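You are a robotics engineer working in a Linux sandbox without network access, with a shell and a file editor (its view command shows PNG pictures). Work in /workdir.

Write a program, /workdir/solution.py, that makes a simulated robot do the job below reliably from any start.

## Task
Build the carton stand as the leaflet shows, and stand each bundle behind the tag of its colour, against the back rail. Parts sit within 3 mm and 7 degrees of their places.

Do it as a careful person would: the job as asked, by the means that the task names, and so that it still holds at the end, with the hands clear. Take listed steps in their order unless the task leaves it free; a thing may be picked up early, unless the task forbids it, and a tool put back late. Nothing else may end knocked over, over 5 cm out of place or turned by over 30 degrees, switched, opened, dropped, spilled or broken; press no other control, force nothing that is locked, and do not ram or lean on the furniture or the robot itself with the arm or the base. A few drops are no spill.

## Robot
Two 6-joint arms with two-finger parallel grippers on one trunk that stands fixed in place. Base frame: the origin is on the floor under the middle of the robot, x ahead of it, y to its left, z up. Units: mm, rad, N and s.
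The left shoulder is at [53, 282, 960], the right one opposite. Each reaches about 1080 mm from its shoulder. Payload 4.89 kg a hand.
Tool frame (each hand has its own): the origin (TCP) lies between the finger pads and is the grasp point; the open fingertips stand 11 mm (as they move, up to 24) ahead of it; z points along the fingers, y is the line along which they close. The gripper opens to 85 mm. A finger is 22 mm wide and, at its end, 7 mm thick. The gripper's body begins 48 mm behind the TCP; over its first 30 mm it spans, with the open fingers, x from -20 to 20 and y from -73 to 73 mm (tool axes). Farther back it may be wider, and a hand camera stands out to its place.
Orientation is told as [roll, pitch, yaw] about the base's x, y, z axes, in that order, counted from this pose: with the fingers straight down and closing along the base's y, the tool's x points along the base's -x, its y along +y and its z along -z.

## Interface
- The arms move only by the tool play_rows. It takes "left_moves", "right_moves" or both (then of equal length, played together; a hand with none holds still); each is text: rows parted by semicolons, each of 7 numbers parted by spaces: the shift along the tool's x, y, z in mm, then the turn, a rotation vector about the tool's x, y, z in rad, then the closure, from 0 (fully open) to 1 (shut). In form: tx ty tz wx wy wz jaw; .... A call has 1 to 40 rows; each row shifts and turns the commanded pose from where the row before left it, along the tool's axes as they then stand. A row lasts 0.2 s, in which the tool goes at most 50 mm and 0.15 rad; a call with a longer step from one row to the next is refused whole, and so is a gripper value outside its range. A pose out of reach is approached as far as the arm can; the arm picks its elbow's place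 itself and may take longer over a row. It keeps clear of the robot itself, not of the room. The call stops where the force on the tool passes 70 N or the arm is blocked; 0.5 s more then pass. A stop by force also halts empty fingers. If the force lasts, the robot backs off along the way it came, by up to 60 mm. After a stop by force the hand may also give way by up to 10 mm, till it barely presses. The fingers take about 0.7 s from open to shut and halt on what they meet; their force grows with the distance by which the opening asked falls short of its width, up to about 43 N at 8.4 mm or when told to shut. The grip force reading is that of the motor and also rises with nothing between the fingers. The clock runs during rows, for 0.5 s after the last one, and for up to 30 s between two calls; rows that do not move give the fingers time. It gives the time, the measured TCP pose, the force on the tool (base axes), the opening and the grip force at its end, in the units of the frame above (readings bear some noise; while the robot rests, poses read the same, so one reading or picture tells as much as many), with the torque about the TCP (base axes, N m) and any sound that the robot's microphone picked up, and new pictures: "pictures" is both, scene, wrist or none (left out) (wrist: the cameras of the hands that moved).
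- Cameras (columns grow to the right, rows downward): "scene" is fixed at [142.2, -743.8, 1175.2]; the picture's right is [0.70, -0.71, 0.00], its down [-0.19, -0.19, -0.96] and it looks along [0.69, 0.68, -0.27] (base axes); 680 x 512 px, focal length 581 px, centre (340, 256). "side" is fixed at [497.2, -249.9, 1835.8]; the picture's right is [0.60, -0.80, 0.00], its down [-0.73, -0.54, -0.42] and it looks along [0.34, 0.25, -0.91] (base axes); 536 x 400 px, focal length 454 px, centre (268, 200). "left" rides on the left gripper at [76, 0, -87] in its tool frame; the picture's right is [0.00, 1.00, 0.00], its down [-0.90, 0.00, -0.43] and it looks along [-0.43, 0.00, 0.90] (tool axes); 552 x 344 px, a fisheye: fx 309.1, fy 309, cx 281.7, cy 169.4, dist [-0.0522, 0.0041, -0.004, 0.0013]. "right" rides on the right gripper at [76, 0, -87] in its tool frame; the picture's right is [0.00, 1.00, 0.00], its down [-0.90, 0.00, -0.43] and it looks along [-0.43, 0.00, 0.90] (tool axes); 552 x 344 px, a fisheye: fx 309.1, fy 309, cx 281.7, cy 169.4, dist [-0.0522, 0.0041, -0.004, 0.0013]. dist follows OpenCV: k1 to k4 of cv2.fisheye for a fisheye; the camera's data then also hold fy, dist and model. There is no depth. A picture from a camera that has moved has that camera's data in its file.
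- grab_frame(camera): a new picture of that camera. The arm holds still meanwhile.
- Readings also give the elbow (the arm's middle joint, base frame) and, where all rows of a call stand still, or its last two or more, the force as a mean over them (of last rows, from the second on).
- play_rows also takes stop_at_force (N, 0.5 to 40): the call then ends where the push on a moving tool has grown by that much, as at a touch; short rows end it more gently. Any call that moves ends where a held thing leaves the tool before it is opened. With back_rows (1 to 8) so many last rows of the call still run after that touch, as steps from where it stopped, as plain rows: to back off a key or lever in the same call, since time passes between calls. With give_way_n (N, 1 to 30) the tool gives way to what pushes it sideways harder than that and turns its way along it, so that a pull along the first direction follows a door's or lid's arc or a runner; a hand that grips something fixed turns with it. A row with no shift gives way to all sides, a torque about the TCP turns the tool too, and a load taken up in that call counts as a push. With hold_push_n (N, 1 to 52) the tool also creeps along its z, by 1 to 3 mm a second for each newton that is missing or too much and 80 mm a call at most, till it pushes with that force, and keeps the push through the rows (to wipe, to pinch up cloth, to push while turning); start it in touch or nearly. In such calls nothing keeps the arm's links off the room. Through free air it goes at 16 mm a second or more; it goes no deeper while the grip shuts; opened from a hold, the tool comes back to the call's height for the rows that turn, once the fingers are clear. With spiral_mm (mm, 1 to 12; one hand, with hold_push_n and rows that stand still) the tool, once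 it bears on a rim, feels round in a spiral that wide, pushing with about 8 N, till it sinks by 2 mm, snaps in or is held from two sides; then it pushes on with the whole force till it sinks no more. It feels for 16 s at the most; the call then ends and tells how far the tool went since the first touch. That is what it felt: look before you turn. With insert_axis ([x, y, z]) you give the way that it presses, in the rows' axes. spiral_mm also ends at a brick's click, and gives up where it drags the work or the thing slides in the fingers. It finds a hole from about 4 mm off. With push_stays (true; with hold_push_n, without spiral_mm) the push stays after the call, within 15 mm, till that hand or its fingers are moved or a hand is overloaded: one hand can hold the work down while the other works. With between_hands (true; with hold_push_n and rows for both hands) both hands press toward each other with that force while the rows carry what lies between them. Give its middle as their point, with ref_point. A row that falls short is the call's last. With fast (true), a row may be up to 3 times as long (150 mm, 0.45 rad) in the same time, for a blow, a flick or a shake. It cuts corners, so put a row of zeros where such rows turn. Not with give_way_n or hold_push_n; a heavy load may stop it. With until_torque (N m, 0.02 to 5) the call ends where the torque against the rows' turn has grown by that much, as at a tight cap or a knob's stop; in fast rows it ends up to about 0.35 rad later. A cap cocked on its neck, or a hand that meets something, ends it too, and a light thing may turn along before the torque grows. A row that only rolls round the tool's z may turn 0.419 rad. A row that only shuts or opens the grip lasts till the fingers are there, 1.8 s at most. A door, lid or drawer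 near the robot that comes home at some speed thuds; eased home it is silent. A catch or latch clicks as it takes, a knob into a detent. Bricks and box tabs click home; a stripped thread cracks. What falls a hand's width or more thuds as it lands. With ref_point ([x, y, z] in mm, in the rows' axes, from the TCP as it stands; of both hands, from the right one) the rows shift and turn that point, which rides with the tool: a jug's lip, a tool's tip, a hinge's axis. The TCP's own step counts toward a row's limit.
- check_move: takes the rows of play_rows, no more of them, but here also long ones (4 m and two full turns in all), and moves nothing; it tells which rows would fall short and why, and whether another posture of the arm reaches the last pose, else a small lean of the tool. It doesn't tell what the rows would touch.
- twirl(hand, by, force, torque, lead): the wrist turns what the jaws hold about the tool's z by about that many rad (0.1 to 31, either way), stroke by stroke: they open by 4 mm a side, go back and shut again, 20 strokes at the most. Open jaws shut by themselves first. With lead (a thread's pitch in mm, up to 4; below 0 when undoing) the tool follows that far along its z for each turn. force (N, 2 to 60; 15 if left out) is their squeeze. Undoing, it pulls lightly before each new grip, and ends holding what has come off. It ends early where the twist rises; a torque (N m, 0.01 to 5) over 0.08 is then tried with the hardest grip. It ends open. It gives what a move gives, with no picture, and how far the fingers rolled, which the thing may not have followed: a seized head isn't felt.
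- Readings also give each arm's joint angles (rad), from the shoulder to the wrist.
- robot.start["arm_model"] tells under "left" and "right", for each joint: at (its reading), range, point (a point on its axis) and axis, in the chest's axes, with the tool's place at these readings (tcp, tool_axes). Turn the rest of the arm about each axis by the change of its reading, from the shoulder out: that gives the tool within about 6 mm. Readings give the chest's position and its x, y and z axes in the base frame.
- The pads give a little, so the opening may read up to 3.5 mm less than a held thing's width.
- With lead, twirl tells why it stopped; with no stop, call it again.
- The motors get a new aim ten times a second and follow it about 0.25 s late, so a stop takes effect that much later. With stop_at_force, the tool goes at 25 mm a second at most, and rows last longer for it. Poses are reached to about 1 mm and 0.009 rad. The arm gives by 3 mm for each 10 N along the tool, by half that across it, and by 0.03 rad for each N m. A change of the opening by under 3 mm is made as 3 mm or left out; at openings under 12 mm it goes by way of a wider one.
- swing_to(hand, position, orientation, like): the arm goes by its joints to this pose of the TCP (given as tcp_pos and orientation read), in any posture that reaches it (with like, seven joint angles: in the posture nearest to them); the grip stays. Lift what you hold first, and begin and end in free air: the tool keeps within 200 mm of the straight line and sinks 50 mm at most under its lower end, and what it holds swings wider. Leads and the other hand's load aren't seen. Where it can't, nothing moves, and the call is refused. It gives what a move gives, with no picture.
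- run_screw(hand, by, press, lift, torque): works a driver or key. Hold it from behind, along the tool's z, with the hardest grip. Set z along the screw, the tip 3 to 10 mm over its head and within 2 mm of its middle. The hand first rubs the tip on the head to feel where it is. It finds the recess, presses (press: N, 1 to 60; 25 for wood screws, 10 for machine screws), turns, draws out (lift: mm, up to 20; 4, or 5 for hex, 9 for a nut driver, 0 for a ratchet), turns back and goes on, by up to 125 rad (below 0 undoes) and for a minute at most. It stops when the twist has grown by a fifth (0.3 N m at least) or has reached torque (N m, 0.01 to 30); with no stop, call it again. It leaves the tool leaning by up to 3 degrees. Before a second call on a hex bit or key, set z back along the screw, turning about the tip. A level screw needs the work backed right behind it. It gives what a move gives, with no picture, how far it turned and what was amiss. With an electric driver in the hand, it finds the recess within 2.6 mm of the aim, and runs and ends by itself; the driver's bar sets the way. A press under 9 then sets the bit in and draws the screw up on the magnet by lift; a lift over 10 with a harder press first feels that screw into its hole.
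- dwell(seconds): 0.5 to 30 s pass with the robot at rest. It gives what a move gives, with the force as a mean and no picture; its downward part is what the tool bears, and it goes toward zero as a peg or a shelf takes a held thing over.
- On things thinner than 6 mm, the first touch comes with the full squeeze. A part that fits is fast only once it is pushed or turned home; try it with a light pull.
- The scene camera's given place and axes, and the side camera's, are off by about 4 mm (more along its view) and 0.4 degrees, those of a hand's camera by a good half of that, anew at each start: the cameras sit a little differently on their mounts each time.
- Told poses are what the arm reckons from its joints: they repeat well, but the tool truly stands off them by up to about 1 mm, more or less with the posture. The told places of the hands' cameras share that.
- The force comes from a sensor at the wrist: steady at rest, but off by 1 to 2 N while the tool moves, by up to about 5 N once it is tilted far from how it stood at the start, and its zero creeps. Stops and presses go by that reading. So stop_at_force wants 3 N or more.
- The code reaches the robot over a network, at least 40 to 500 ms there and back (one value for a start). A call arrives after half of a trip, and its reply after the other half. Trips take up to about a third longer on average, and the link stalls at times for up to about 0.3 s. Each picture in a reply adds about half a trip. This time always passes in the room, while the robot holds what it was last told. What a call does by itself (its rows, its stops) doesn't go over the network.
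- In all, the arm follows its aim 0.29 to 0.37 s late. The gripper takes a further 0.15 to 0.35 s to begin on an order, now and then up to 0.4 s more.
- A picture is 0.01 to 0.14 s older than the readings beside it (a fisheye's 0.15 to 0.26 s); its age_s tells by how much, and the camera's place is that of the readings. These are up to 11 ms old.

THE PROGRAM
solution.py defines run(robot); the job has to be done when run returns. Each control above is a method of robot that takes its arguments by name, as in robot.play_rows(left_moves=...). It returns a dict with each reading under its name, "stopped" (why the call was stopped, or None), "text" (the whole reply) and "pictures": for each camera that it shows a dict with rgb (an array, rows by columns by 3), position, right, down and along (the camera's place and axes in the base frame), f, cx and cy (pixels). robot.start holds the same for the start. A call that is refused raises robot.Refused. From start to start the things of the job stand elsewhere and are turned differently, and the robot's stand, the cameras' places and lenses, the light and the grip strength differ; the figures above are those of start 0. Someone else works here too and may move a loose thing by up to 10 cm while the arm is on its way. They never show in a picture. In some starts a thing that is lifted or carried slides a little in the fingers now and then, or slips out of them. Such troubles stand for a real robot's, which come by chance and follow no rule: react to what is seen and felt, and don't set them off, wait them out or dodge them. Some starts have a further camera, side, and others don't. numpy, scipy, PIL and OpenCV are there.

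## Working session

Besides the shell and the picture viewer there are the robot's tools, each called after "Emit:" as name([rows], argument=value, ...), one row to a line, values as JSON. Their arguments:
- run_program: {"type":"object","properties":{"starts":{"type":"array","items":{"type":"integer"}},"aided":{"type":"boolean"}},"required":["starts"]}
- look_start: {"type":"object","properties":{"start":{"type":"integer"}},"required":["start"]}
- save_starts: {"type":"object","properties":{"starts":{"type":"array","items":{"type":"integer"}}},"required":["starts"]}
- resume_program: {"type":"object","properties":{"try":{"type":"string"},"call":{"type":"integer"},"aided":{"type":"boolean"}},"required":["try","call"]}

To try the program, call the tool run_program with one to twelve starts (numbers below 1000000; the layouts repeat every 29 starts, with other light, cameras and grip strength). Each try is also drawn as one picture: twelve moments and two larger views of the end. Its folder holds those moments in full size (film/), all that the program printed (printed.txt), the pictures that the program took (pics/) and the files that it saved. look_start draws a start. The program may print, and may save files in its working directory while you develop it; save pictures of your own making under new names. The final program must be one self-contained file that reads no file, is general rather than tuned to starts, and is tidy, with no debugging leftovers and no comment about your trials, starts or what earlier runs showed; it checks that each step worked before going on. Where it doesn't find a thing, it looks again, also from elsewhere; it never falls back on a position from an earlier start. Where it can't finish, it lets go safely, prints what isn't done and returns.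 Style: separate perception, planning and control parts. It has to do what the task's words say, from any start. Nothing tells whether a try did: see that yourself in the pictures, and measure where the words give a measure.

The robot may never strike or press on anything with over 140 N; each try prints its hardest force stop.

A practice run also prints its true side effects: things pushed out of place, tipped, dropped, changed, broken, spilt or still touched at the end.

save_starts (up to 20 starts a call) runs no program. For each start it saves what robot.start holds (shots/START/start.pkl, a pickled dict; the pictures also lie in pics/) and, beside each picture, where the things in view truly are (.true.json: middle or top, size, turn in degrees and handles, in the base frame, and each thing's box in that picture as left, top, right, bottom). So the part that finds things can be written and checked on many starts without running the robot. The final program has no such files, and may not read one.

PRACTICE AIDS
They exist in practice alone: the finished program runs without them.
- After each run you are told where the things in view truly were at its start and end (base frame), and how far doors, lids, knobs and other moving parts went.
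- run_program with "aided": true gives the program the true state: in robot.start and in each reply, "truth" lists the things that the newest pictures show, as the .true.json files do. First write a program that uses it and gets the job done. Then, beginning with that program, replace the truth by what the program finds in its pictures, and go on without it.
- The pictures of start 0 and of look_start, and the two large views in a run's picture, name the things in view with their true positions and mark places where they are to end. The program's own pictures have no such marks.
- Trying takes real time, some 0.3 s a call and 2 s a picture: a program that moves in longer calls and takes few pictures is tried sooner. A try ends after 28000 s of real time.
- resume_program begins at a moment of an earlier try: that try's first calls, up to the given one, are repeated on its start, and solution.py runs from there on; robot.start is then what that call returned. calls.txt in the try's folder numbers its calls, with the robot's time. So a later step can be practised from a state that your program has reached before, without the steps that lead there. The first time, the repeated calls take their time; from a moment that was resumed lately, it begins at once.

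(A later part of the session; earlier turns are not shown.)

```bash
cd /workdir && cat src/e_planning.py
```

```text
# ======================================================================================
# Planning
# ======================================================================================

REACH = 814.0  # the longest stretch that the arm is sent to
CLEAR, SNUG = 10.0, 1.5  # the room kept while travelling, and the least room on a straight way in or out
SLIDE = 4.0  # by so much a load may have slid in the fingers unseen
HANDS_APART = 12.0  # the least room between the two grippers
PAD_HALF = 11.0  # a grip's point lies this far from the pads' tips and sides
SKIM = 1.7  # the room between the fingertips and the level of a part's underside
SIGHT = turn(-13 * DEG * Y) @ Z  # the middle of what the camera sees past the fingers, in tool axes


def in_reach(hand, tool, spare=0.0):
    stand = posture(hand, tool)
    return 330 < stand.stretch < REACH - spare and stand.bend > 0.5 + spare / 100 and abs(stand.roll) < 3.0 - spare / 50


class Space:
    """The room that one arm has among the things that it must not touch, and beside the other arm."""

    def __init__(self, hand, *solids, other_arm=Boxes()):
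        self.hand, self.solids, self.other_arm = hand, Boxes.joined(solids), other_arm

    def rooms(self, tool, gap, load=Boxes()):
        if not in_reach(self.hand, tool):
            return np.full(2, -np.inf)
        body = Boxes.joined([body_boxes(self.hand, tool, gap), load.at(tool)])
        return np.array([body.distance_to(self.solids), body.distance_to(self.other_arm)])

    def room(self, tool, gap, load=Boxes()):
        return self.rooms(tool, gap, load).min()


def space_of(scene, arm):
    """The arm's space as things stand now."""
    return Space(arm.hand, scene.solids(without=[arm.held]), scene.fence, other_arm=scene.other(arm).boxes().grown(CLEAR))


# ---- Paths ---------------------------------------------------------------------------

def rest_pose(scene, hand):
    return pose((440, SHOULDERS[hand][1], scene.level + TALLEST + 120), FINGERS_DOWN)


def raised(hand, tool, height):
    """The pose lifted to this height, and drawn in as far as the arm's reach asks."""
    tool = shifted(tool, max(0, height - tool[2, 3]) * Z)
    inward = unit((SHOULDERS[hand] - tool[:3, 3]) * [1, 1, 0])
    while posture(hand, tool).stretch > REACH - 3:
        tool = shifted(tool, 5 * inward)
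    return tool


def unwound(hand, a, b):
    """Poses after a, up to b, between which the last joint keeps within its range."""
    first, last = posture(hand, a).roll, posture(hand, b).roll
    if abs(last - first) < 2.6:
        return [b]
    middle = pose((a[:3, 3] + b[:3, 3]) / 2, frame(a[:3, 1], a[:3, 2] + b[:3, 2]))
    return [middle @ pose(rotation=turn(((first + last) / 2 - posture(hand, middle).roll) * Z)), b]


def passable(space, corners, gap, load):
    """Whether the straight ways between the poses keep clear; close to a tight end they may be as tight."""
    ends = [(tool[:3, 3], np.maximum(space.rooms(tool, gap, load), (-6, -40)) - 1) for tool in (corners[0], corners[-1])]
    for a, b in zip(corners, corners[1:]):
        distance, angle = gap_between(a, b)
        for share in np.linspace(0, 1, int(max(distance / 10, angle / 0.06)) + 2)[1:]:
            tool = between(a, b, share)
            needed = np.min([rooms + 0.1 * np.linalg.norm(tool[:3, 3] - end) for end, rooms in ends], 0)
            if (space.rooms(tool, gap, load) < np.minimum(needed, CLEAR - 1)).any():
                return False
    return True


def leading_through(hand, corners):
    return [corners[0]] + [tool for a, b in zip(corners, corners[1:]) for tool in unwound(hand, a, b)]


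def plain_route(space, start, goal, gap, load):
    """The straight way, or the lowest clear way up, across and down; None where there is none."""
    heights = min(start[2, 3], goal[2, 3]) + np.array([20, 40, 60, 85, 110, 140, 180, 230])
    for way in [[]] + [[raised(space.hand, start, height), raised(space.hand, goal, height)] for height in heights]:
        corners = leading_through(space.hand, [start, *way, goal])
        if passable(space, corners, gap, load):
            return corners
    return None


def winding_route(space, start, goal, gap, load):
    """Grows clear ways from both ends, mostly upward and toward the robot, until two of them meet."""
    chance = np.random.default_rng(0)
    trees = [[start]], [[goal]]
    for attempt in range(500):
        own, other = trees[attempt % 2], trees[1 - attempt % 2]
        way = own[chance.integers(len(own))]
        step = nudged(way[-1], chance.normal((-30, 0, 25, 0, 0, 0), (45, 45, 30, 0.12, 0.12, 0.2)) * chance.uniform(0.3, 1.5))
        if space.room(step, gap, load) < CLEAR or not passable(space, [way[-1], step], gap, load):
            continue
        own.append(way + [step])
        nearest = min(other, key=lambda way: np.linalg.norm((way[-1] - step)[:3, 3]))
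        link = leading_through(space.hand, [step, nearest[-1]])
        if passable(space, link, gap, load):
            corners = way + link + nearest[-2::-1]
            return corners[::-1] if attempt % 2 else corners
    return None


def in_the_way(scene, arm, tools):
    """Whether the other arm stands too close to any of these poses of the arm's tool."""
    return any(space_of(scene, arm).rooms(tool, FULL_GAP)[1] < CLEAR for tool in tools)


def route(scene, arm, goals, finder):
    """The corners of a clear way to the first of the goals that the finder gets to, or None."""
    space, load = space_of(scene, arm), arm.load().grown(SLIDE)
    for goal in goals:
        corners = space.room(goal, arm.gap, load) > 0 and finder(space, arm.tool, goal, arm.gap, load)
        if corners:
            return corners[1:]
    return None


def way_out(space, tool, direction, gap, least, load=None):
    """The tightest spot on the straight way out from the pose, and the pose at which all comes free."""
    tightest = np.inf
    for distance in range(0, 200, 10):
        at = shifted(tool, distance * direction)
        room = space.room(at, gap)
        tightest = min(tightest, room)
        if tightest < least:
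            break
        if (distance >= 50 and room >= CLEAR) if load is None else space.room(at, gap, load) >= CLEAR:
            return tightest, at
    return -np.inf, None


# ---- Grips ---------------------------------------------------------------------------

# The fingers come along down, close along axis and may reach as far as ahead past the point.
Site = namedtuple("Site", "point axis down width ahead cost")
GRIP_DEPTHS = {"tag": (9,), "rail": (7,), "bundle": (13, 7)}


def hoop_sites():
    """On the bar, best in its middle and from above, or else on a leg."""
    sites = [((x, 0, HOOP_BAR), rolled, X, -Z, (x / 15) ** 2 + min(abs(rolled), 45) / 8)
             for x in (0, 15, -15) for rolled in range(-120, 121, 15)]
    sites += [((side * HOOP_HALF_SPAN, 0, z), rolled, Z, -side * X, 6)
              for side in (1, -1) for z in (20, 40, 56) for rolled in range(-120, 121, 30)]
    for point, rolled, wire, down, cost in sites:
        rolling = turn(rolled * DEG * wire)
        yield Site(np.array(point), rolling @ Y, rolling @ down, 6.0, np.inf, cost)
        if abs(rolled) >= 60:
            yield Site(np.array(point), rolling @ Y, rolling @ down, 6.0, WIRE_RADIUS - SKIM, cost + 4)


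def block_sites(shape):
    """Across each side that is narrow enough, from each face; best across the narrowest, in the middle."""
    half = shape.boxes.halves[0]
    for (closing, coming, along), side in itertools.product(itertools.permutations(range(3)), (1, -1)):
        axis, down, aside, width = np.eye(3)[closing], side * np.eye(3)[coming], np.eye(3)[along], 2 * half[closing]
        steps = int(max(half[along] - PAD_HALF, 0) / 13)
        for step, (n, depth) in itertools.product(range(-steps, steps + 1), enumerate(GRIP_DEPTHS[shape.kind])):
            depth = min(depth, half[coming])
            cost = (step / (2 if shape.kind == "bundle" else 4)) ** 2 + 1.5 * n + 3 * (half[closing] > half.min())
            if width < FULL_GAP - 20:
                yield Site(shape.middle + 13 * step * aside - (half[coming] - depth) * down, axis, down, width,
                           2 * half[coming] - depth - SKIM, cost + 3 * (down[2] > -1))


@lru_cache(maxsize=None)
def grips(shape):
    """Each site with the fingers at each slant, and the camera on either side of them."""
    found = []
    for site, slant in itertools.product(hoop_sites() if shape.wires else block_sites(shape), np.arange(-60, 61, 10) * DEG):
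        pointing, skims = turn(slant * site.axis) @ site.down, site.ahead < 3
        too_deep = max(0, PAD_HALF * (np.cos(slant) + abs(np.sin(slant))) - site.ahead)
        position = site.point - (fingertip(site.width) - PAD_HALF) * pointing - too_deep * site.down
        found += [Grip(inverse(pose(position, frame(side * site.axis, pointing))), site.width,
                       pose(site.point, frame(site.axis, site.down)), skims, site.cost + 8 * skims * abs(slant))
                  for side in (1, -1)]
    return found


def tool_for(grip, where):
    """The tool's pose when it has this grip on a part at this pose."""
    return where @ inverse(grip.in_hand)


# ---- Moving one part -----------------------------------------------------------------

# free is where the opened gripper is clear of the part, lifted where the held part is clear of all else.
Access = namedtuple("Access", "room opening free lifted")
Pick = namedtuple("Pick", "cost part hand grip access place")
Put = namedtuple("Put", "cost part hand grip access place drop_off")
Pass = namedtuple("Pass", "part hand grip access meeting release")

EASY = 10.0  # the cost of a plan that is not worth bettering
SLANTED_WAYS = [unit(np.array([np.cos(heading), np.sin(heading), rise]))
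                for rise in (1.0, 0.25) for heading in np.arange(8) * np.pi / 4]


def approach(space, body, tool, width, least):
    """The roomiest opening and straight way with which the empty gripper gets round the body, or None."""
    beside, best = Space(space.hand, space.solids, body, other_arm=space.other_arm), None
    for margin, direction in itertools.product((9, 5.5, 3.5, 2.5), (-tool[:3, 2], Z)):
        if best is None or margin > best.room + 0.3:
            room, free = way_out(beside, tool, direction, width + 2 * margin, least)
            if free is not None and (best is None or room > best.room):
                best = Access(room, width + 2 * margin, free, tool)
    return best


def leaning_drop_offs(part, place):
    """Where the rail or a tag may be let go, each with a cost, if no arm can hold it upright in its place.

    It leans, entered only as far as its play allows; let go, it slides home.
    """
    axes = {"rail": (Y,), "tag": (X, Y)}.get(part.kind, ())
    for lean, side, axis in itertools.product((4, 6, 8, 10, 12, 14), (1, -1), axes):
        entered = min(8.0, 0.8 / np.tan(lean * DEG)) * Z
        leaning = pose(entered / 2, turn(side * lean * DEG * axis)) @ pose(-entered / 2)
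        yield shifted(place, ENTRY_DEPTH[part.kind] * Z - entered) @ leaning, lean


class Mover:
    """Plans the next move of one part, as things stand."""

    def __init__(self, scene, part):
        self.scene, self.part, self.holder = scene, part, scene.holder_of(part)
        parked = [body_boxes(hand, rest_pose(scene, hand), FULL_GAP).grown(2 * CLEAR) for hand in HANDS]
        self.spaces = {hand: Space(hand, scene.solids(without=[part]), scene.fence, other_arm=other)
                       for hand, other in zip(HANDS, parked[::-1])}
        self.neighbours = Boxes.joined(other.boxes() for other in scene.located() if other not in (part, scene.base))

    def strain(self, hand, tool):
        """A cost for how awkward a pose is for the arm."""
        if tool[2, 2] > -0.35 or not in_reach(hand, tool, spare=0 if self.holder else 4):
            return np.inf
        stand = posture(hand, tool)
        return (4 * (1 + tool[2, 2]) + max(0, stand.stretch - 780) / 30 + (stand.roll / np.pi) ** 2
                + self.scene.aversion(hand, tool))

    def holds(self, where):
        """The (cost, hand, grip) that reach the part at this pose, cheapest first."""
        options = ((grip.cost + self.strain(hand, tool_for(grip, where)), hand, grip)
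                   for grip in grips(self.part.shape) for hand in HANDS)
        return sorted((option for option in options if option[0] < np.inf), key=lambda option: option[0])

    def snags(self, body, shift):
        """Whether the part would catch on another as it is shifted."""
        gaps = [body.at(pose(share * shift)).distance_to(self.neighbours)
                for share in np.linspace(0, 1, int(np.linalg.norm(shift) / 3) + 2)]
        return min(gaps) < min(gaps[0], 0) - 2.5

    def access(self, hand, grip, where, ways=(Z,)):
        """How the gripper gets to and from the part at this pose, empty and holding it, or None."""
        space, tool, boxes = self.spaces[hand], tool_for(grip, where), self.part.shape.boxes
        least = -SNUG if self.holder and hand == self.holder.hand else -0.5 if grip.skims else SNUG
        for way in ways if space.room(tool, grip.width) >= least else ():
            room, lifted = way_out(space, tool, way, grip.width, least, boxes.at(grip.in_hand).grown(SLIDE))
            if lifted is not None and not self.snags(boxes.at(where), (lifted - tool)[:3, 3]):
                empty = approach(space, boxes.at(where), tool, grip.width, least)
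                return empty and empty._replace(room=min(room, empty.room), lifted=lifted)
        return None

    def pick(self, cost, hand, grip, place):
        sunk = self.part.seat is not None or holder_at(self.scene, self.part, self.part.pose)
        access = self.access(hand, grip, self.part.pose, [Z] if sunk else [Z, *SLANTED_WAYS])
        return access and Pick(cost + 12 / max(access.room, 1), self.part, hand, grip, access, place)

    def put(self, cost, hand, grip, place, drop_off):
        where = self.scene.base.pose @ drop_off
        if self.part.shape.boxes.at(where).distance_to(self.neighbours) < -2.5:
            return None
        access = self.access(hand, grip, where)
        return access and Put(cost + 12 / max(access.room, 1), self.part, hand, grip, access, place, drop_off)

    def direct(self, drop_offs):
        """The best Pick, or Put for a part in hand, by which one hand takes it to a (place, drop-off, cost); or None."""
        base, options, plans = self.scene.base.pose, [], []
        holds = [(0, self.holder.hand, self.holder.grip)] if self.holder else self.holds(self.part.pose)
        for place, drop_off, extra in drop_offs:
            extra += gap_between(self.part.pose, base @ place)[1]
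            options += [(cost + extra + self.strain(hand, tool_for(grip, base @ drop_off)), hand, grip, place, drop_off)
                        for cost, hand, grip in holds]
        for cost, hand, grip, place, drop_off in sorted(options, key=lambda option: option[0]):
            if cost == np.inf or len(plans) >= 12 or any(cost + 2.5 > plan.cost for plan in plans):
                break
            if self.holder or self.spaces[hand].room(tool_for(grip, self.part.pose), grip.width) > -SNUG:
                plan = self.put(cost, hand, grip, place, drop_off)
                plan = self.pick(plan.cost, hand, grip, place) if plan and not self.holder else plan
                plans += [plan] if plan else []
        return min(plans, key=lambda plan: plan.cost, default=None)

    def meeting(self, giver, taker):
        """The Pass between the hands and grips of these two plans, low over the base's near side; or None."""
        scene, boxes, pair = self.scene, self.part.shape.boxes, (giver, taker)
        tools = [inverse(each.grip.in_hand) for each in pair]
        grippers = [gripper_boxes(round(each.grip.width + 11)).at(tool) for each, tool in zip(pair, tools)]
        if tools[0][:3, 2] @ tools[1][:3, 2] < -0.55 or grippers[0].distance_to(grippers[1]) < HANDS_APART + SNUG:
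            return None
        leftward = np.subtract(*(apply(tool, -WRIST_TO_TCP * Z) for tool in tools)) * (1 if giver.hand == "left" else -1)
        level = FINGERS_DOWN @ frame(leftward, tools[0][:3, 2] + tools[1][:3, 2]).T
        options = []
        for back, height, yaw, pitch in itertools.product((50, 110, 190), (110, 160, 230), (0, 25, -25), (0, 20)):
            spot = (scene.base.pose[0, 3] - back, scene.base.pose[1, 3] / 2, scene.level + height)
            where = pose(spot, turn(yaw * DEG * Z) @ turn(-pitch * DEG * Y) @ level) @ pose(-self.part.shape.middle)
            options.append(((back + height) / 40 + sum(self.strain(each.hand, where @ tool) for each, tool in zip(pair, tools)), where))
        for cost, where in sorted(options, key=lambda option: option[0]):
            if cost == np.inf or self.spaces[giver.hand].room(where @ tools[0], giver.grip.width, boxes.at(giver.grip.in_hand)) < 2 * CLEAR:
                continue
            ways = []
            for each, other in (pair, pair[::-1]):
                beside = body_boxes(other.hand, tool_for(other.grip, where), other.grip.width).grown(HANDS_APART / 2)
                space = Space(each.hand, self.spaces[each.hand].solids, other_arm=beside)
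                ways.append(approach(space, boxes.at(where), tool_for(each.grip, where), each.grip.width, 5))
            if all(ways):
                return Pass(self.part, taker.hand, taker.grip, ways[1], where, ways[0])
        return None

    def by_both_hands(self, places):
        """The Pick, or the Pass for a part in hand, by which it gets to a place through both hands; or None."""
        def first(count, plans):
            return list(itertools.islice(filter(None, plans), count))

        takers = [put for hand in HANDS for place in places for put in first(
            40 // len(places), (self.put(*hold, place, place) for hold in self.holds(self.scene.base.pose @ place) if hold[1] == hand))]
        if self.holder:
            givers = [Pick(0, self.part, self.holder.hand, self.holder.grip, None, None)]
        else:
            holds = self.holds(self.part.pose)
            givers = [pick for hand in HANDS for pick in first(50, (self.pick(*hold, None) for hold in holds if hold[1] == hand))]
        pairs = [(giver, taker) for giver in givers for taker in takers if giver.hand != taker.hand]
        for giver, taker in sorted(pairs, key=lambda pair: pair[0].cost + pair[1].cost):
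            plan = self.meeting(giver, taker)
            if plan:
                return plan if self.holder else giver._replace(place=taker.place)
        return None

    def by_one_hand(self, places):
        """The Pick, or the Put for a part in hand, toward one of the places, the first two rather than the rest; or None."""
        upright = [(place, place, 0) for place in places]
        leaning = [(place, *drop_off) for place in places for drop_off in leaning_drop_offs(self.part, place)]
        return self.direct(upright[:2]) or self.direct(upright[2:]) or self.direct(leaning)

    def back(self):
        """The Put that returns the part in hand to where it was taken from, or None."""
        origin = inverse(self.scene.base.pose) @ self.part.picked_at
        return self.direct([(origin, origin, 0)])


def free_places(scene, part):
    """The places left for the part: first the one that it was meant for, or else the farthest."""
    taken = [other.seat for other in scene.seated() if other.kind == part.kind and other is not part]
    places = [place for place in part.places if all(abs((place - seat)[1, 3]) > 20 for seat in taken)]
    if part.goal is None:
        return sorted(places, key=lambda place: -round(gap_between(scene.base.pose @ place, part.pose)[0]))
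    return sorted(places, key=lambda place: round(abs((place - part.goal)[1, 3])))


def parts_due(scene):
    """The part in hand, or else the parts that the leaflet's next step still lacks; those that were handled come first."""
    held = [arm.held for arm in scene.arms.values() if arm.held]
    nearest_first = sorted(scene.hoops, key=lambda hoop: gap_between(hoop.pose, scene.base.pose)[0])
    for step in (held, nearest_first, [scene.rail], scene.tags, scene.bundles):
        due = [part for part in step if not part.in_place()]
        if due:
            return sorted(due, key=lambda part: part.picked_at is None)
    return []


def next_move(scene, due):
    """The move for one of these parts: for one that was handled, else the first easy one, else the least hard; or None."""
    hard = []
    for part in due:
        mover, places = Mover(scene, part), free_places(scene, part)
        plan = mover.by_one_hand(places)
        if part.picked_at is not None:
            plan = plan or mover.by_both_hands(places) or (mover.holder and mover.back())
        if plan and (part.picked_at is not None or plan.cost < EASY):
            return plan
        hard += [plan] if plan else []
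    if hard:
        return min(hard, key=lambda plan: plan.cost)
    plans = (Mover(scene, part).by_both_hands(free_places(scene, part)) for part in due if part.picked_at is None)
    return next(filter(None, plans), None)


# ---- Viewpoints ----------------------------------------------------------------------

def viewpoints(hand, target, distances):
    turns = itertools.product(range(-180, 180, 30), range(-45, 61, 15), (-30, 0, 30))
    for (yaw, pitch, lean), distance in itertools.product(turns, distances):
        rotation = turn(yaw * DEG * Z) @ turn(-pitch * DEG * Y) @ turn(lean * DEG * X) @ FINGERS_DOWN
        tool = pose(target - rotation @ (CAMERA_ON_TOOL[:3, 3] + distance * SIGHT), rotation)
        if tool[2, 2] < -0.45 and in_reach(hand, tool, spare=10):
            yield tool


def best_viewpoints(scene, space, arm, candidates, badness):
    """The few best of the tool's poses by their badness and the way there, best first."""
    def travel(tool):
        rolled = posture(arm.hand, tool).roll - posture(arm.hand, arm.tool).roll
        return np.linalg.norm((tool - arm.tool)[:3, 3]) / 400 + np.linalg.norm((tool - arm.tool)[:3, 2]) + abs(rolled) / 3

    rated = []
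    for cost, tool in sorted(((travel(tool), tool) for tool in candidates), key=lambda pair: pair[0]):
        if len(rated) >= 8 and cost + 0.6 > min(total for total, _ in rated):
            break
        if space.room(tool, arm.gap) >= 2 * CLEAR:
            rated.append((cost + badness(tool) + scene.aversion(arm.hand, tool), tool))
    return [tool for _, tool in sorted(rated, key=lambda pair: pair[0])[:8]]


def knowledge(arm, tool, shape, where, blockers):
    """What a picture from this pose of the tool would tell of the shape's pose, as a normal matrix."""
    hiding = Boxes.joined([blockers, body_boxes(arm.hand, tool, arm.gap, with_camera=False)])
    rows = lever(outline(arm.lens, tool @ CAMERA_ON_TOOL, shape, where, hiding), pose(where[:3, 3]))
    return rows.T @ rows


def doubt(normal, leeway):
    """How far off, in mm, a pose would be that is known this well."""
    variances = np.diag(np.linalg.inv(normal + np.diag(leeway ** -2.0)))
    return np.sqrt(variances @ [1, 1, 1, 40 ** 2, 40 ** 2, 40 ** 2])


def watching_poses(scene, watcher, part, passing):
    """Poses from which the free hand sees both the base and the part, best first.

    They leave the other hand room to go through the passing poses.
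    """
    worker, base = scene.other(watcher), scene.base
    swept = [body_boxes(worker.hand, tool, worker.gap).grown(CLEAR) for tool in (worker.tool, *passing)]
    space = Space(watcher.hand, scene.solids(), scene.fence, *swept)
    before_part = Boxes.joined([scene.solids(without=[part]), worker.boxes()])
    before_base = Boxes.joined([scene.solids(without=[base]), worker.boxes()])
    own = knowledge(worker, worker.tool, part.shape, part.pose, scene.solids(without=[part]))

    def badness(tool):
        of_part = knowledge(watcher, tool, part.shape, part.pose, before_part)
        of_base = knowledge(watcher, tool, base.shape, base.pose, before_base)
        return 4 * doubt(own + of_part, FREE) + doubt(of_part, FREE) + 4 * doubt(of_base, RESTING)

    target = apply(part.pose, part.shape.middle / 2)
    return best_viewpoints(scene, space, watcher, [watcher.tool, *viewpoints(watcher.hand, target, (200, 260, 330))], badness)
```

```bash
cd /workdir && cat src/g_job.py dev/hooks.py dev/build.sh
```

```text
# ======================================================================================
# The job
# ======================================================================================

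BENCH_LEVELS = (760, 720, 800, 680, 840)  # the heights at which the board is looked for
BENCH_SPOTS = ((850, 0), (850, -300), (850, 300), (650, 0), (650, -400), (650, 400))
# Looks of the left hand, mirrored for the right: ahead and aside of a spot, and the hand's yaw and pitch.
CALIBRATION_LOOKS = ((0, 0, 0, 15), (0, 0, 90, 0), (0, 0, 0, 45), (0, 0, -90, 0), (0, 0, 150, -30))
SURVEY_LOOKS = (((-60, 40, 0, 15), (-30, 280, 0, 15), (-110, 280, 0, 30)),
                ((-130, 100, 30, 0), (-20, 240, 90, 0), (-60, 420, 0, 15)),
                ((40, 60, 0, 30), (-200, 200, 0, 0), (20, 400, -30, 30)))
CLOSE_LOOKS = (((0, 0, 0, 30), (0, 0, -90, 15)),
               ((60, 60, 0, 15), (-60, 60, -60, 30)),
               ((0, 0, 90, 0), (-100, 0, 0, 0)))
SQUEEZE = 5.0  # mm by which the opening asked falls short of a wide part: a moderate grip
CAGE = 12.5  # an opening that lets a hoop settle but not tip over in its holes
MOST_MOVES, MOST_TROUBLES = 120, 14


class Job:
    def __init__(self, robot):
        self.scene = Scene()
        self.driver = Driver(robot, self.scene.arms)
        self.calibrated = False

    # ---- Getting about ----

    def way_for(self, arm, goals):
        """A way to the first of the goals that the arm can get to; the other arm makes room if need be."""
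        scene, other = self.scene, self.scene.other(arm)
        corners = route(scene, arm, goals, plain_route)
        if corners is None and not other.held and scene.level is not None:
            self.park(other)
            corners = route(scene, arm, goals, plain_route)
        return corners or route(scene, arm, goals[:2], winding_route)

    def travel(self, arm, *goals, slack=8):
        """Takes the arm to within slack of one of the goals; it goes on where it stopped because its load slid."""
        why = "it has no clear way"
        for _ in range(4):
            corners = self.way_for(arm, goals)
            if corners is None:
                break
            stopped = self.driver.travel(arm, corners)
            if not stopped and close(arm.tool, corners[-1], slack, slack * DEG / 2):
                return
            why, goals = stopped or "it fell short", [corners[-1]]
            if "left the tool" not in why:
                break
        for goal in goals[:2]:
            self.scene.shun(arm.hand, goal)
        raise Trouble(f"the {arm.hand} arm did not get there: {why}")

    def park(self, arm):
        goals = [rest_pose(self.scene, arm.hand)]
        corners = route(self.scene, arm, goals, plain_route) or route(self.scene, arm, goals, winding_route)
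        if corners:
            self.driver.travel(arm, corners)

    def rise(self, arm):
        """Lifts the hand over the height of the tallest part."""
        heights = self.scene.level + TALLEST + np.array([50, 80, 110])
        if arm.tool[2, 3] < heights[0] - 10:
            self.travel(arm, *(raised(arm.hand, arm.tool, height) for height in heights), rest_pose(self.scene, arm.hand), slack=25)

    # ---- Looking ----

    def glance(self, arm, target, distance, yaw=0, pitch=15):
        """A view of the target from about this distance, with the hand turned about so."""
        scene = self.scene
        wanted = turn(yaw * DEG * Z) @ turn(-pitch * DEG * Y) @ FINGERS_DOWN
        candidates = viewpoints(arm.hand, np.asarray(target, float), (distance, 1.2 * distance))
        space = space_of(scene, arm) if scene.other(arm).held else Space(arm.hand, scene.solids(), scene.fence)
        poses = best_viewpoints(scene, space, arm, candidates, lambda tool: 4 * np.linalg.norm(rotvec_of(tool[:3, :3] @ wanted.T)))
        if poses:
            self.travel(arm, *poses, slack=25)
        return self.driver.look(arm)

    def look_round(self, spot, looks):
        """The views of these looks round a spot of the bench, by each hand that is free."""
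        views, centre = [], np.r_[spot[:2], self.scene.base.pose[2, 3]]
        for arm in sorted(self.scene.arms.values(), key=lambda arm: np.linalg.norm(arm.tool[:3, 3] - centre)):
            side = 1 if arm.hand == "left" else -1
            for ahead, aside, yaw, pitch in () if arm.held else looks:
                views.append(self.glance(arm, centre + [ahead, side * aside, 0], 290, side * yaw, pitch))
        return views

    def look_both(self):
        return [self.driver.look(arm) for arm in self.scene.arms.values()]

    def find_base(self):
        scene, views = self.scene, []
        lowest = min(arm.tool[2, 3] for arm in scene.arms.values())
        scene.fence = Boxes.spanning((0, 2000, -2000, 2000, 0, lowest - 45), (950, 2000, -2000, 2000, 0, 2000))
        for x, y in BENCH_SPOTS:
            views.append(self.glance(scene.arms["left" if y > 0 else "right"], (x, y, BENCH_LEVELS[0]), 400))
            if locate_base(scene, views, BENCH_LEVELS, (500, 1100, -600, 600)):
                scene.fence_in(unsure=True)
                return
        raise Trouble("the base was not found")

    def true_cameras(self):
        self.find_base()
        self.calibrated = calibrate(self.scene, self.look_round(self.scene.base.middle(), CALIBRATION_LOOKS))
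        if not self.calibrated:
            raise Trouble("the views of the base did not agree")

    def survey(self):
        """Looks the bench over: checks what is known, and looks again from elsewhere while a part is missing."""
        scene, views = self.scene, []
        for arm in scene.arms.values():
            self.rise(arm)
        try:
            for looks, close_looks in zip(SURVEY_LOOKS, CLOSE_LOOKS):
                scene.fence_in(unsure=True)
                fresh = self.look_round(scene.base.middle(), looks)
                if not review(scene, fresh):
                    continue
                for spot in [part.lost_at for part in scene.missing() if part.lost_at is not None][:1]:
                    fresh += self.look_round(spot, close_looks)
                views += fresh
                take_stock(scene, views)
                if not scene.missing():
                    return
            raise Trouble(f"not found: {', '.join(part.name for part in scene.missing() or [scene.base])}")
        finally:
            scene.fence_in()

    def watch(self, part, watcher, passing):
        """Places the free hand where it sees the base and the part."""
        poses = watching_poses(self.scene, watcher, part, passing)
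        if not poses:
            self.park(watcher)
        elif poses[0] is not watcher.tool:
            self.travel(watcher, *poses, slack=25)

    def measure_in_hand(self, arm):
        """Finds how the held part truly lies in the hand, against the stand as both cameras see it."""
        scene, part = self.scene, arm.held
        seen = fit_by_stand(scene, part, self.look_both(), guesses_in_hand(arm))
        if seen is None:
            scene.shun(scene.other(arm).hand, scene.other(arm).tool)
            raise Trouble(f"the {part.name} was not seen in the hand, over the stand")
        part.pose, arm.grip = seen, arm.grip._replace(in_hand=inverse(arm.tool) @ seen)

    # ---- Moving one part ----

    def grasp(self, arm, part, grip, opening, free):
        """Goes in from the free pose and closes the fingers on the part; backs out if they do not get hold of it."""
        driver, tool = self.driver, tool_for(grip, part.pose)
        if grip.skims:
            way_in = unit((tool - free)[:3, 3])
            driver.move(arm, [(free, CREEPING), (shifted(tool, -5 * way_in), CAREFUL), (tool, CREEPING / 2),
                              (shifted(tool, -4 * Z), CREEPING / 2)], guard=4)
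        else:
            driver.move(arm, [(free, CREEPING), (tool, CAREFUL)], guard=6)
        if close(arm.tool, tool, 5 if grip.skims else 3, 3 * DEG):
            driver.set_gap(arm, grip.width - SQUEEZE if grip.width > 30 else 0)
            if -PAD_GIVE < arm.gap - grip.width < 2:
                return
        self.release(arm, opening, (free - tool)[:3, 3])
        self.scene.shun(arm.hand, tool)
        raise Trouble(f"the fingers did not get hold of the {part.name}")

    def release(self, arm, opening, way_out):
        arm.held = None
        self.driver.set_gap(arm, opening)
        self.driver.move(arm, [(shifted(self.driver.aims[arm.hand], way_out), 2 * CAREFUL)])

    def pick(self, plan):
        """Takes the part up, unless it has moved since the plan was made."""
        scene, driver, part, access = self.scene, self.driver, plan.part, plan.access
        arm, planned = scene.arms[plan.hand], part.pose
        if in_the_way(scene, arm, (access.free, tool_for(plan.grip, planned), access.lifted)):
            self.park(scene.other(arm))
        self.travel(arm, access.free)
        driver.set_gap(arm, access.opening)
        if part.seat is None:
            track(scene, part, [driver.look(arm)])
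        if part.pose is None:
            raise Trouble(f"the {part.name} is no longer where it was")
        if not close(planned, part.pose, 4, 4 * DEG):
            return
        correction, tool = part.pose @ inverse(planned), tool_for(plan.grip, part.pose)
        self.grasp(arm, part, plan.grip, access.opening, correction @ access.free)
        arm.held, arm.grip = part, plan.grip
        part.picked_at, part.seat, part.goal = part.pose, None, plan.place
        stopped = driver.move(arm, [(correction @ access.lifted, CAREFUL)], guard=15)
        if stopped and "left the tool" in stopped:
            stopped = driver.move(arm, [(correction @ access.lifted, CAREFUL)], guard=15)
        if stopped:
            driver.move(arm, [(tool, CAREFUL)], guard=8)
            self.release(arm, access.opening, (correction @ access.free - tool)[:3, 3])
            scene.shun(arm.hand, tool)
            raise Trouble(f"the {part.name} did not come free: {stopped}")

    def hand_over(self, plan):
        """Passes the held part to the other hand, unless it is seen to lie otherwise than planned."""
        part, taker = plan.part, self.scene.arms[plan.hand]
        giver = self.scene.other(taker)
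        offering = tool_for(giver.grip, plan.meeting)
        self.travel(giver, offering)
        self.travel(taker, plan.access.free)
        self.driver.set_gap(taker, plan.access.opening)
        self.measure_in_hand(giver)
        if not close(plan.meeting, part.pose, 4, 5 * DEG):
            return
        self.grasp(taker, part, plan.grip, plan.access.opening, part.pose @ inverse(plan.meeting) @ plan.access.free)
        taker.held, taker.grip = part, plan.grip
        self.release(giver, plan.release.opening, (plan.release.free - offering)[:3, 3])

    def lower(self, arm, plan, feeling):
        """Lowers the held part straight into its place; tells whether it got there."""
        driver, base = self.driver, self.scene.base
        goal = tool_for(arm.grip, base.pose @ plan.drop_off)
        height = (arm.tool - goal)[2, 3]
        if plan.part.kind == "bundle":
            short = -4 * base.pose[:3, 0]
            if driver.move(arm, [(shifted(goal, short + height * Z), CREEPING), (shifted(goal, short + 2 * Z), CAREFUL)], guard=5):
                return False
            driver.move(arm, [(shifted(goal, 2 * Z - short / 8), CREEPING / 2)], guard=4)
            driver.move(arm, [(shifted(driver.aims[arm.hand], -3.5 * Z), CREEPING / 2)], guard=5)
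        else:
            driver.move(arm, [(shifted(goal, (height - 5) * Z), CREEPING)], guard=8)
            driver.move(arm, [(shifted(goal, -2.0 * (plan.drop_off is plan.place) * Z), CREEPING)], guard=6)
            if feeling and (arm.tool - goal)[2, 3] > 2.5:
                driver.feel_for_hole(arm)
        return (arm.tool - goal)[2, 3] < 2.5

    def put(self, plan):
        """Carries the held part over its place and sets it in, unless it is seen to lie otherwise than planned."""
        scene, driver, part, access = self.scene, self.driver, plan.part, plan.access
        arm, base = scene.arms[plan.hand], scene.base
        put_down = tool_for(plan.grip, base.pose @ plan.drop_off)
        over = inverse(base.pose) @ access.lifted @ plan.grip.in_hand
        self.travel(arm, access.lifted)
        self.watch(part, scene.other(arm), (put_down, access.free))
        for attempt in range(4):
            self.measure_in_hand(arm)
            if not close(put_down, tool_for(arm.grip, base.pose @ plan.drop_off), 6, 4 * DEG):
                return
            if self.lower(arm, plan, feeling=attempt > 0):
                break
            driver.move(arm, [(tool_for(arm.grip, base.pose @ over), CAREFUL)])
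        else:
            scene.shun(arm.hand, put_down)
            raise Trouble(f"the {part.name} did not go in")
        if part.kind == "hoop" and arm.grip.width < CAGE:
            driver.set_gap(arm, CAGE)
        self.release(arm, access.opening, (access.free - put_down)[:3, 3])
        seen = fit_by_stand(scene, part, self.look_both(), guesses_in_place(scene, part, plan.place))
        if seen is None:
            part.lose()
            raise Trouble(f"the {part.name} was not seen in its place")
        note(scene, part, seen)

    # ---- The leaflet's steps ----

    def advance(self):
        """Makes the moves that the leaflet's steps ask for, in their order; tells whether there were any."""
        for count in range(MOST_MOVES):
            due = parts_due(self.scene)
            if not due:
                return count > 0
            plan = next_move(self.scene, due)
            if plan is None:
                raise Trouble(f"no hand can take the {due[0].name} to its place")
            {Pick: self.pick, Pass: self.hand_over, Put: self.put}[type(plan)](plan)
        raise Trouble("the parts do not stay in their places")

    def build(self):
        """Works until a look over the whole bench shows all in place; after any trouble it looks first."""
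        for _ in range(MOST_TROUBLES):
            try:
                if not self.calibrated:
                    self.true_cameras()
                self.survey()
                if not self.advance():
                    return True
            except Trouble as trouble:
                print(f"Looking again: {trouble}.")
        return False

    def set_down(self, arm):
        """Lets go of the held part where it was taken from, or failing that on whatever is under it."""
        plan = Mover(self.scene, arm.held).back()
        with suppress(Trouble):
            if plan:
                self.put(plan)
        if arm.held:
            self.driver.move(arm, [(shifted(arm.tool, (self.scene.level - arm.tool[2, 3]) * Z), CAREFUL)], guard=5)
            self.release(arm, arm.grip.width + 10, 60 * Z)

    def withdraw(self):
        for arm in self.scene.arms.values():
            with suppress(Trouble):
                if arm.held:
                    self.set_down(arm)
        for arm in self.scene.arms.values() if self.scene.level else ():
            with suppress(Trouble):
                self.park(arm)


def run(robot):
    job = Job(robot)
    done = job.build()
    job.withdraw()
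    undone = [part.name for part in job.scene.parts[1:] if not part.in_place()]
    if done:
        print("The stand is built, and each bundle stands behind its tag against the back rail.")
    else:
        print(f"Not done: {', '.join(undone) or 'the last look over the stand'}.")


# ---------------- dev hooks ----------------
import time as _t, pickle as _pk, traceback as _tb
np.set_printoptions(precision=2, suppress=True, linewidth=220)
def _P6(p): return None if p is None else np.r_[p[:3,3],rotvec_of(p[:3,:3])/DEG]
_S={'clock':0,'n':0,'views':0}
_LOG=open('log.txt','w')
def _log(*a,loud=False):
    print('[%3d %5.0fs]'%(_S['n'],_S['clock']),*a,flush=True,file=_LOG)
    if loud: print('[%3d]'%_S['n'],*a,flush=True)
_play=Driver.play
def _dplay(self,arm,poses,**o):
    t0=arm.tool
    try: r=_play(self,arm,poses,**o)
    except Trouble:
        r=_S['last'];_S['n']+=1;_log('   LOST in play',arm.hand,len(poses),'from',t0[:3,3],'at',arm.tool[:3,3],'gap',arm.gap,(r['stopped'] or '')[:70],loud=True);raise
    _S['clock']=r['clock'];_S['n']+=1
    e=twist_between(poses[-1],arm.tool)
    extra=[x for x in r['text'].split('\n') if not x.startswith(('left_','right_','chest','clock','left joints','right joints','stopped')) and x.strip()]
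    _log('   play',arm.hand,len(poses),o or '','at',arm.tool[:3,3],'err',np.r_[e[:3],e[3:]/DEG],'F',arm.force,'gap',arm.gap,r[arm.hand+'_grip_force'],(r['stopped'] or '')[:130],extra or '',loud=bool(not o and (r['stopped'] or np.linalg.norm(e[:3])>6)))
    return r
Driver.play=_dplay
_look=Driver.look
def _dlook(self,arm):
    v=_look(self,arm);_S['n']+=1;v.n=_S['n']
    sc=_S['job'].scene
    _S.setdefault('snaps',{})[v.n]=dict(hand=arm.hand,arms={h:(a.tool,a.gap,a.camera_fix) for h,a in sc.arms.items()},parts={p.name:(p.pose,sc.level,p.seat,(p.holder.centres,p.holder.halves,p.holder.axes)) for p in sc.parts},
        more={p.name:(p.goal,p.picked_at,p.lost_at) for p in sc.parts},held={h:(a.held.name,tuple(a.grip)) for h,a in sc.arms.items() if a.held},back=sc.back)
    return v
Driver.look=_dlook
_fit=fit
def fit(views,items,others,reaches,mounts=None):
    r=_fit(views,items,others,reaches,mounts)
    if (len(views)<=2 and _S['n']>3) or mounts is not None or r[0].support>0.5 and _S['n']>3:
        for it,f in list(zip(items,r))[:1]+list(zip(items,r))[1:][-1:]:
            if it.rides: continue
            d=twist_between(it.guess,f.pose)
            _log('   fit',it.shape.kind,it.shape.tint,[getattr(v,'n',0) for v in views],'sup %.2f n %d'%(f.support,f.count),'moved',np.r_[d[:3],d[3:]/DEG],'to',f.pose[:3,3])
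    if mounts: _log('mounts',{h:_P6(m) for h,m in mounts.items()})
    return r
def _wrap(cls,name,before=None,after=None):
    f=getattr(cls,name)
    def g(self,*a,**k):
        if before: before(self,*a,**k)
        r=f(self,*a,**k)
        if after: after(self,r,*a,**k)
        return r
    setattr(cls,name,g)
def _desc(sc,pl):
    if pl is None: return 'NONE'
    kind=type(pl).__name__.upper()
    t=tool_for(pl.grip,pl.meeting if kind=='PASS' else pl.part.pose if kind=='PICK' else sc.base.pose@pl.drop_off);ps=posture(pl.hand,t)
    return '%-4s %-13s %-5s cost %4.1f site %s w%2d%s tilt %2.0f roll %4.0f str %3.0f room %.1f open %d'%(kind,pl.part.name,pl.hand,getattr(pl,'cost',0),np.round(pl.grip.site[:3,3]),pl.grip.width,' skim'*bool(pl.grip.skims),np.arccos(-t[2,2])/DEG,ps.roll/DEG,ps.stretch,pl.access.room,pl.access.opening)+(' lean %.0f'%(np.arccos(min(1,pl.drop_off[2,2]))/DEG) if kind=='PUT' else ' at %s'%t[:3,3].round())
_next=next_move
def next_move(sc,due):
    t=_t.process_time();pl=_next(sc,due);_log(_desc(sc,pl),'cpu %.1f'%(_t.process_time()-t),loud=pl is None or type(pl) is Pass or pl.grip.cost>5.9);return pl
def _dump(self,*a,**k):
    for p in self.scene.parts: _log('PART',p.name,_P6(p.pose),'seat' if p.seat is not None else '','OK' if p.seat is not None and p.in_place() else '')
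_wrap(Job,'survey',after=_dump)
def _seat(self,r,plan):
    p=plan.part
    if self.scene.holder_of(p): return _log('REPLAN',p.name,loud=True)
    if p.seat is None: return _log('NOT SEATED',p.name,_P6(p.pose),loud=True)
    pl=min(p.places,key=lambda q:sum(gap_between(q,p.seat)));d=twist_between(pl,p.seat)
    _log('SEAT',p.name,np.r_[d[:3],d[3:]/DEG],'base',_P6(self.scene.base.pose),'' if p.in_place() else 'OFF',loud=not p.in_place())
_wrap(Job,'put',after=_seat)
_wrap(Job,'lower',after=lambda self,r,arm,plan,feeling:r or _log('LOWER FAILED',plan.part.name,loud=True))
_wrap(Job,'__init__',after=lambda self,r,*a:_S.update(job=self))
_Tinit=Trouble.__init__
def _tinit(self,*a):
    _Tinit(self,*a);_log('TROUBLE',*a)
Trouble.__init__=_tinit
_run=run
def run(robot):
    try: _run(robot)
    except Exception: _tb.print_exc(file=__import__('sys').stdout)
    finally:
        _pk.dump(_S.get('snaps'),open('snaps.pkl','wb'));_log('END cpu %.0f clock %.0f'%(_t.process_time(),_S['clock']),loud=True)

_read=Driver.read
def _dread(self,reply):
    _S['last']=reply;_read(self,reply)
Driver.read=_dread
#!/bin/bash
# build.sh [final]: concatenates src into solution.py (with dev hooks unless final)
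cd /workdir; cat src/*.py > dev/main.py
if [ "$1" = final ]; then cp dev/main.py solution.py; else cat dev/main.py dev/hooks.py ${1:+dev/$1.py} > solution.py; fi
```

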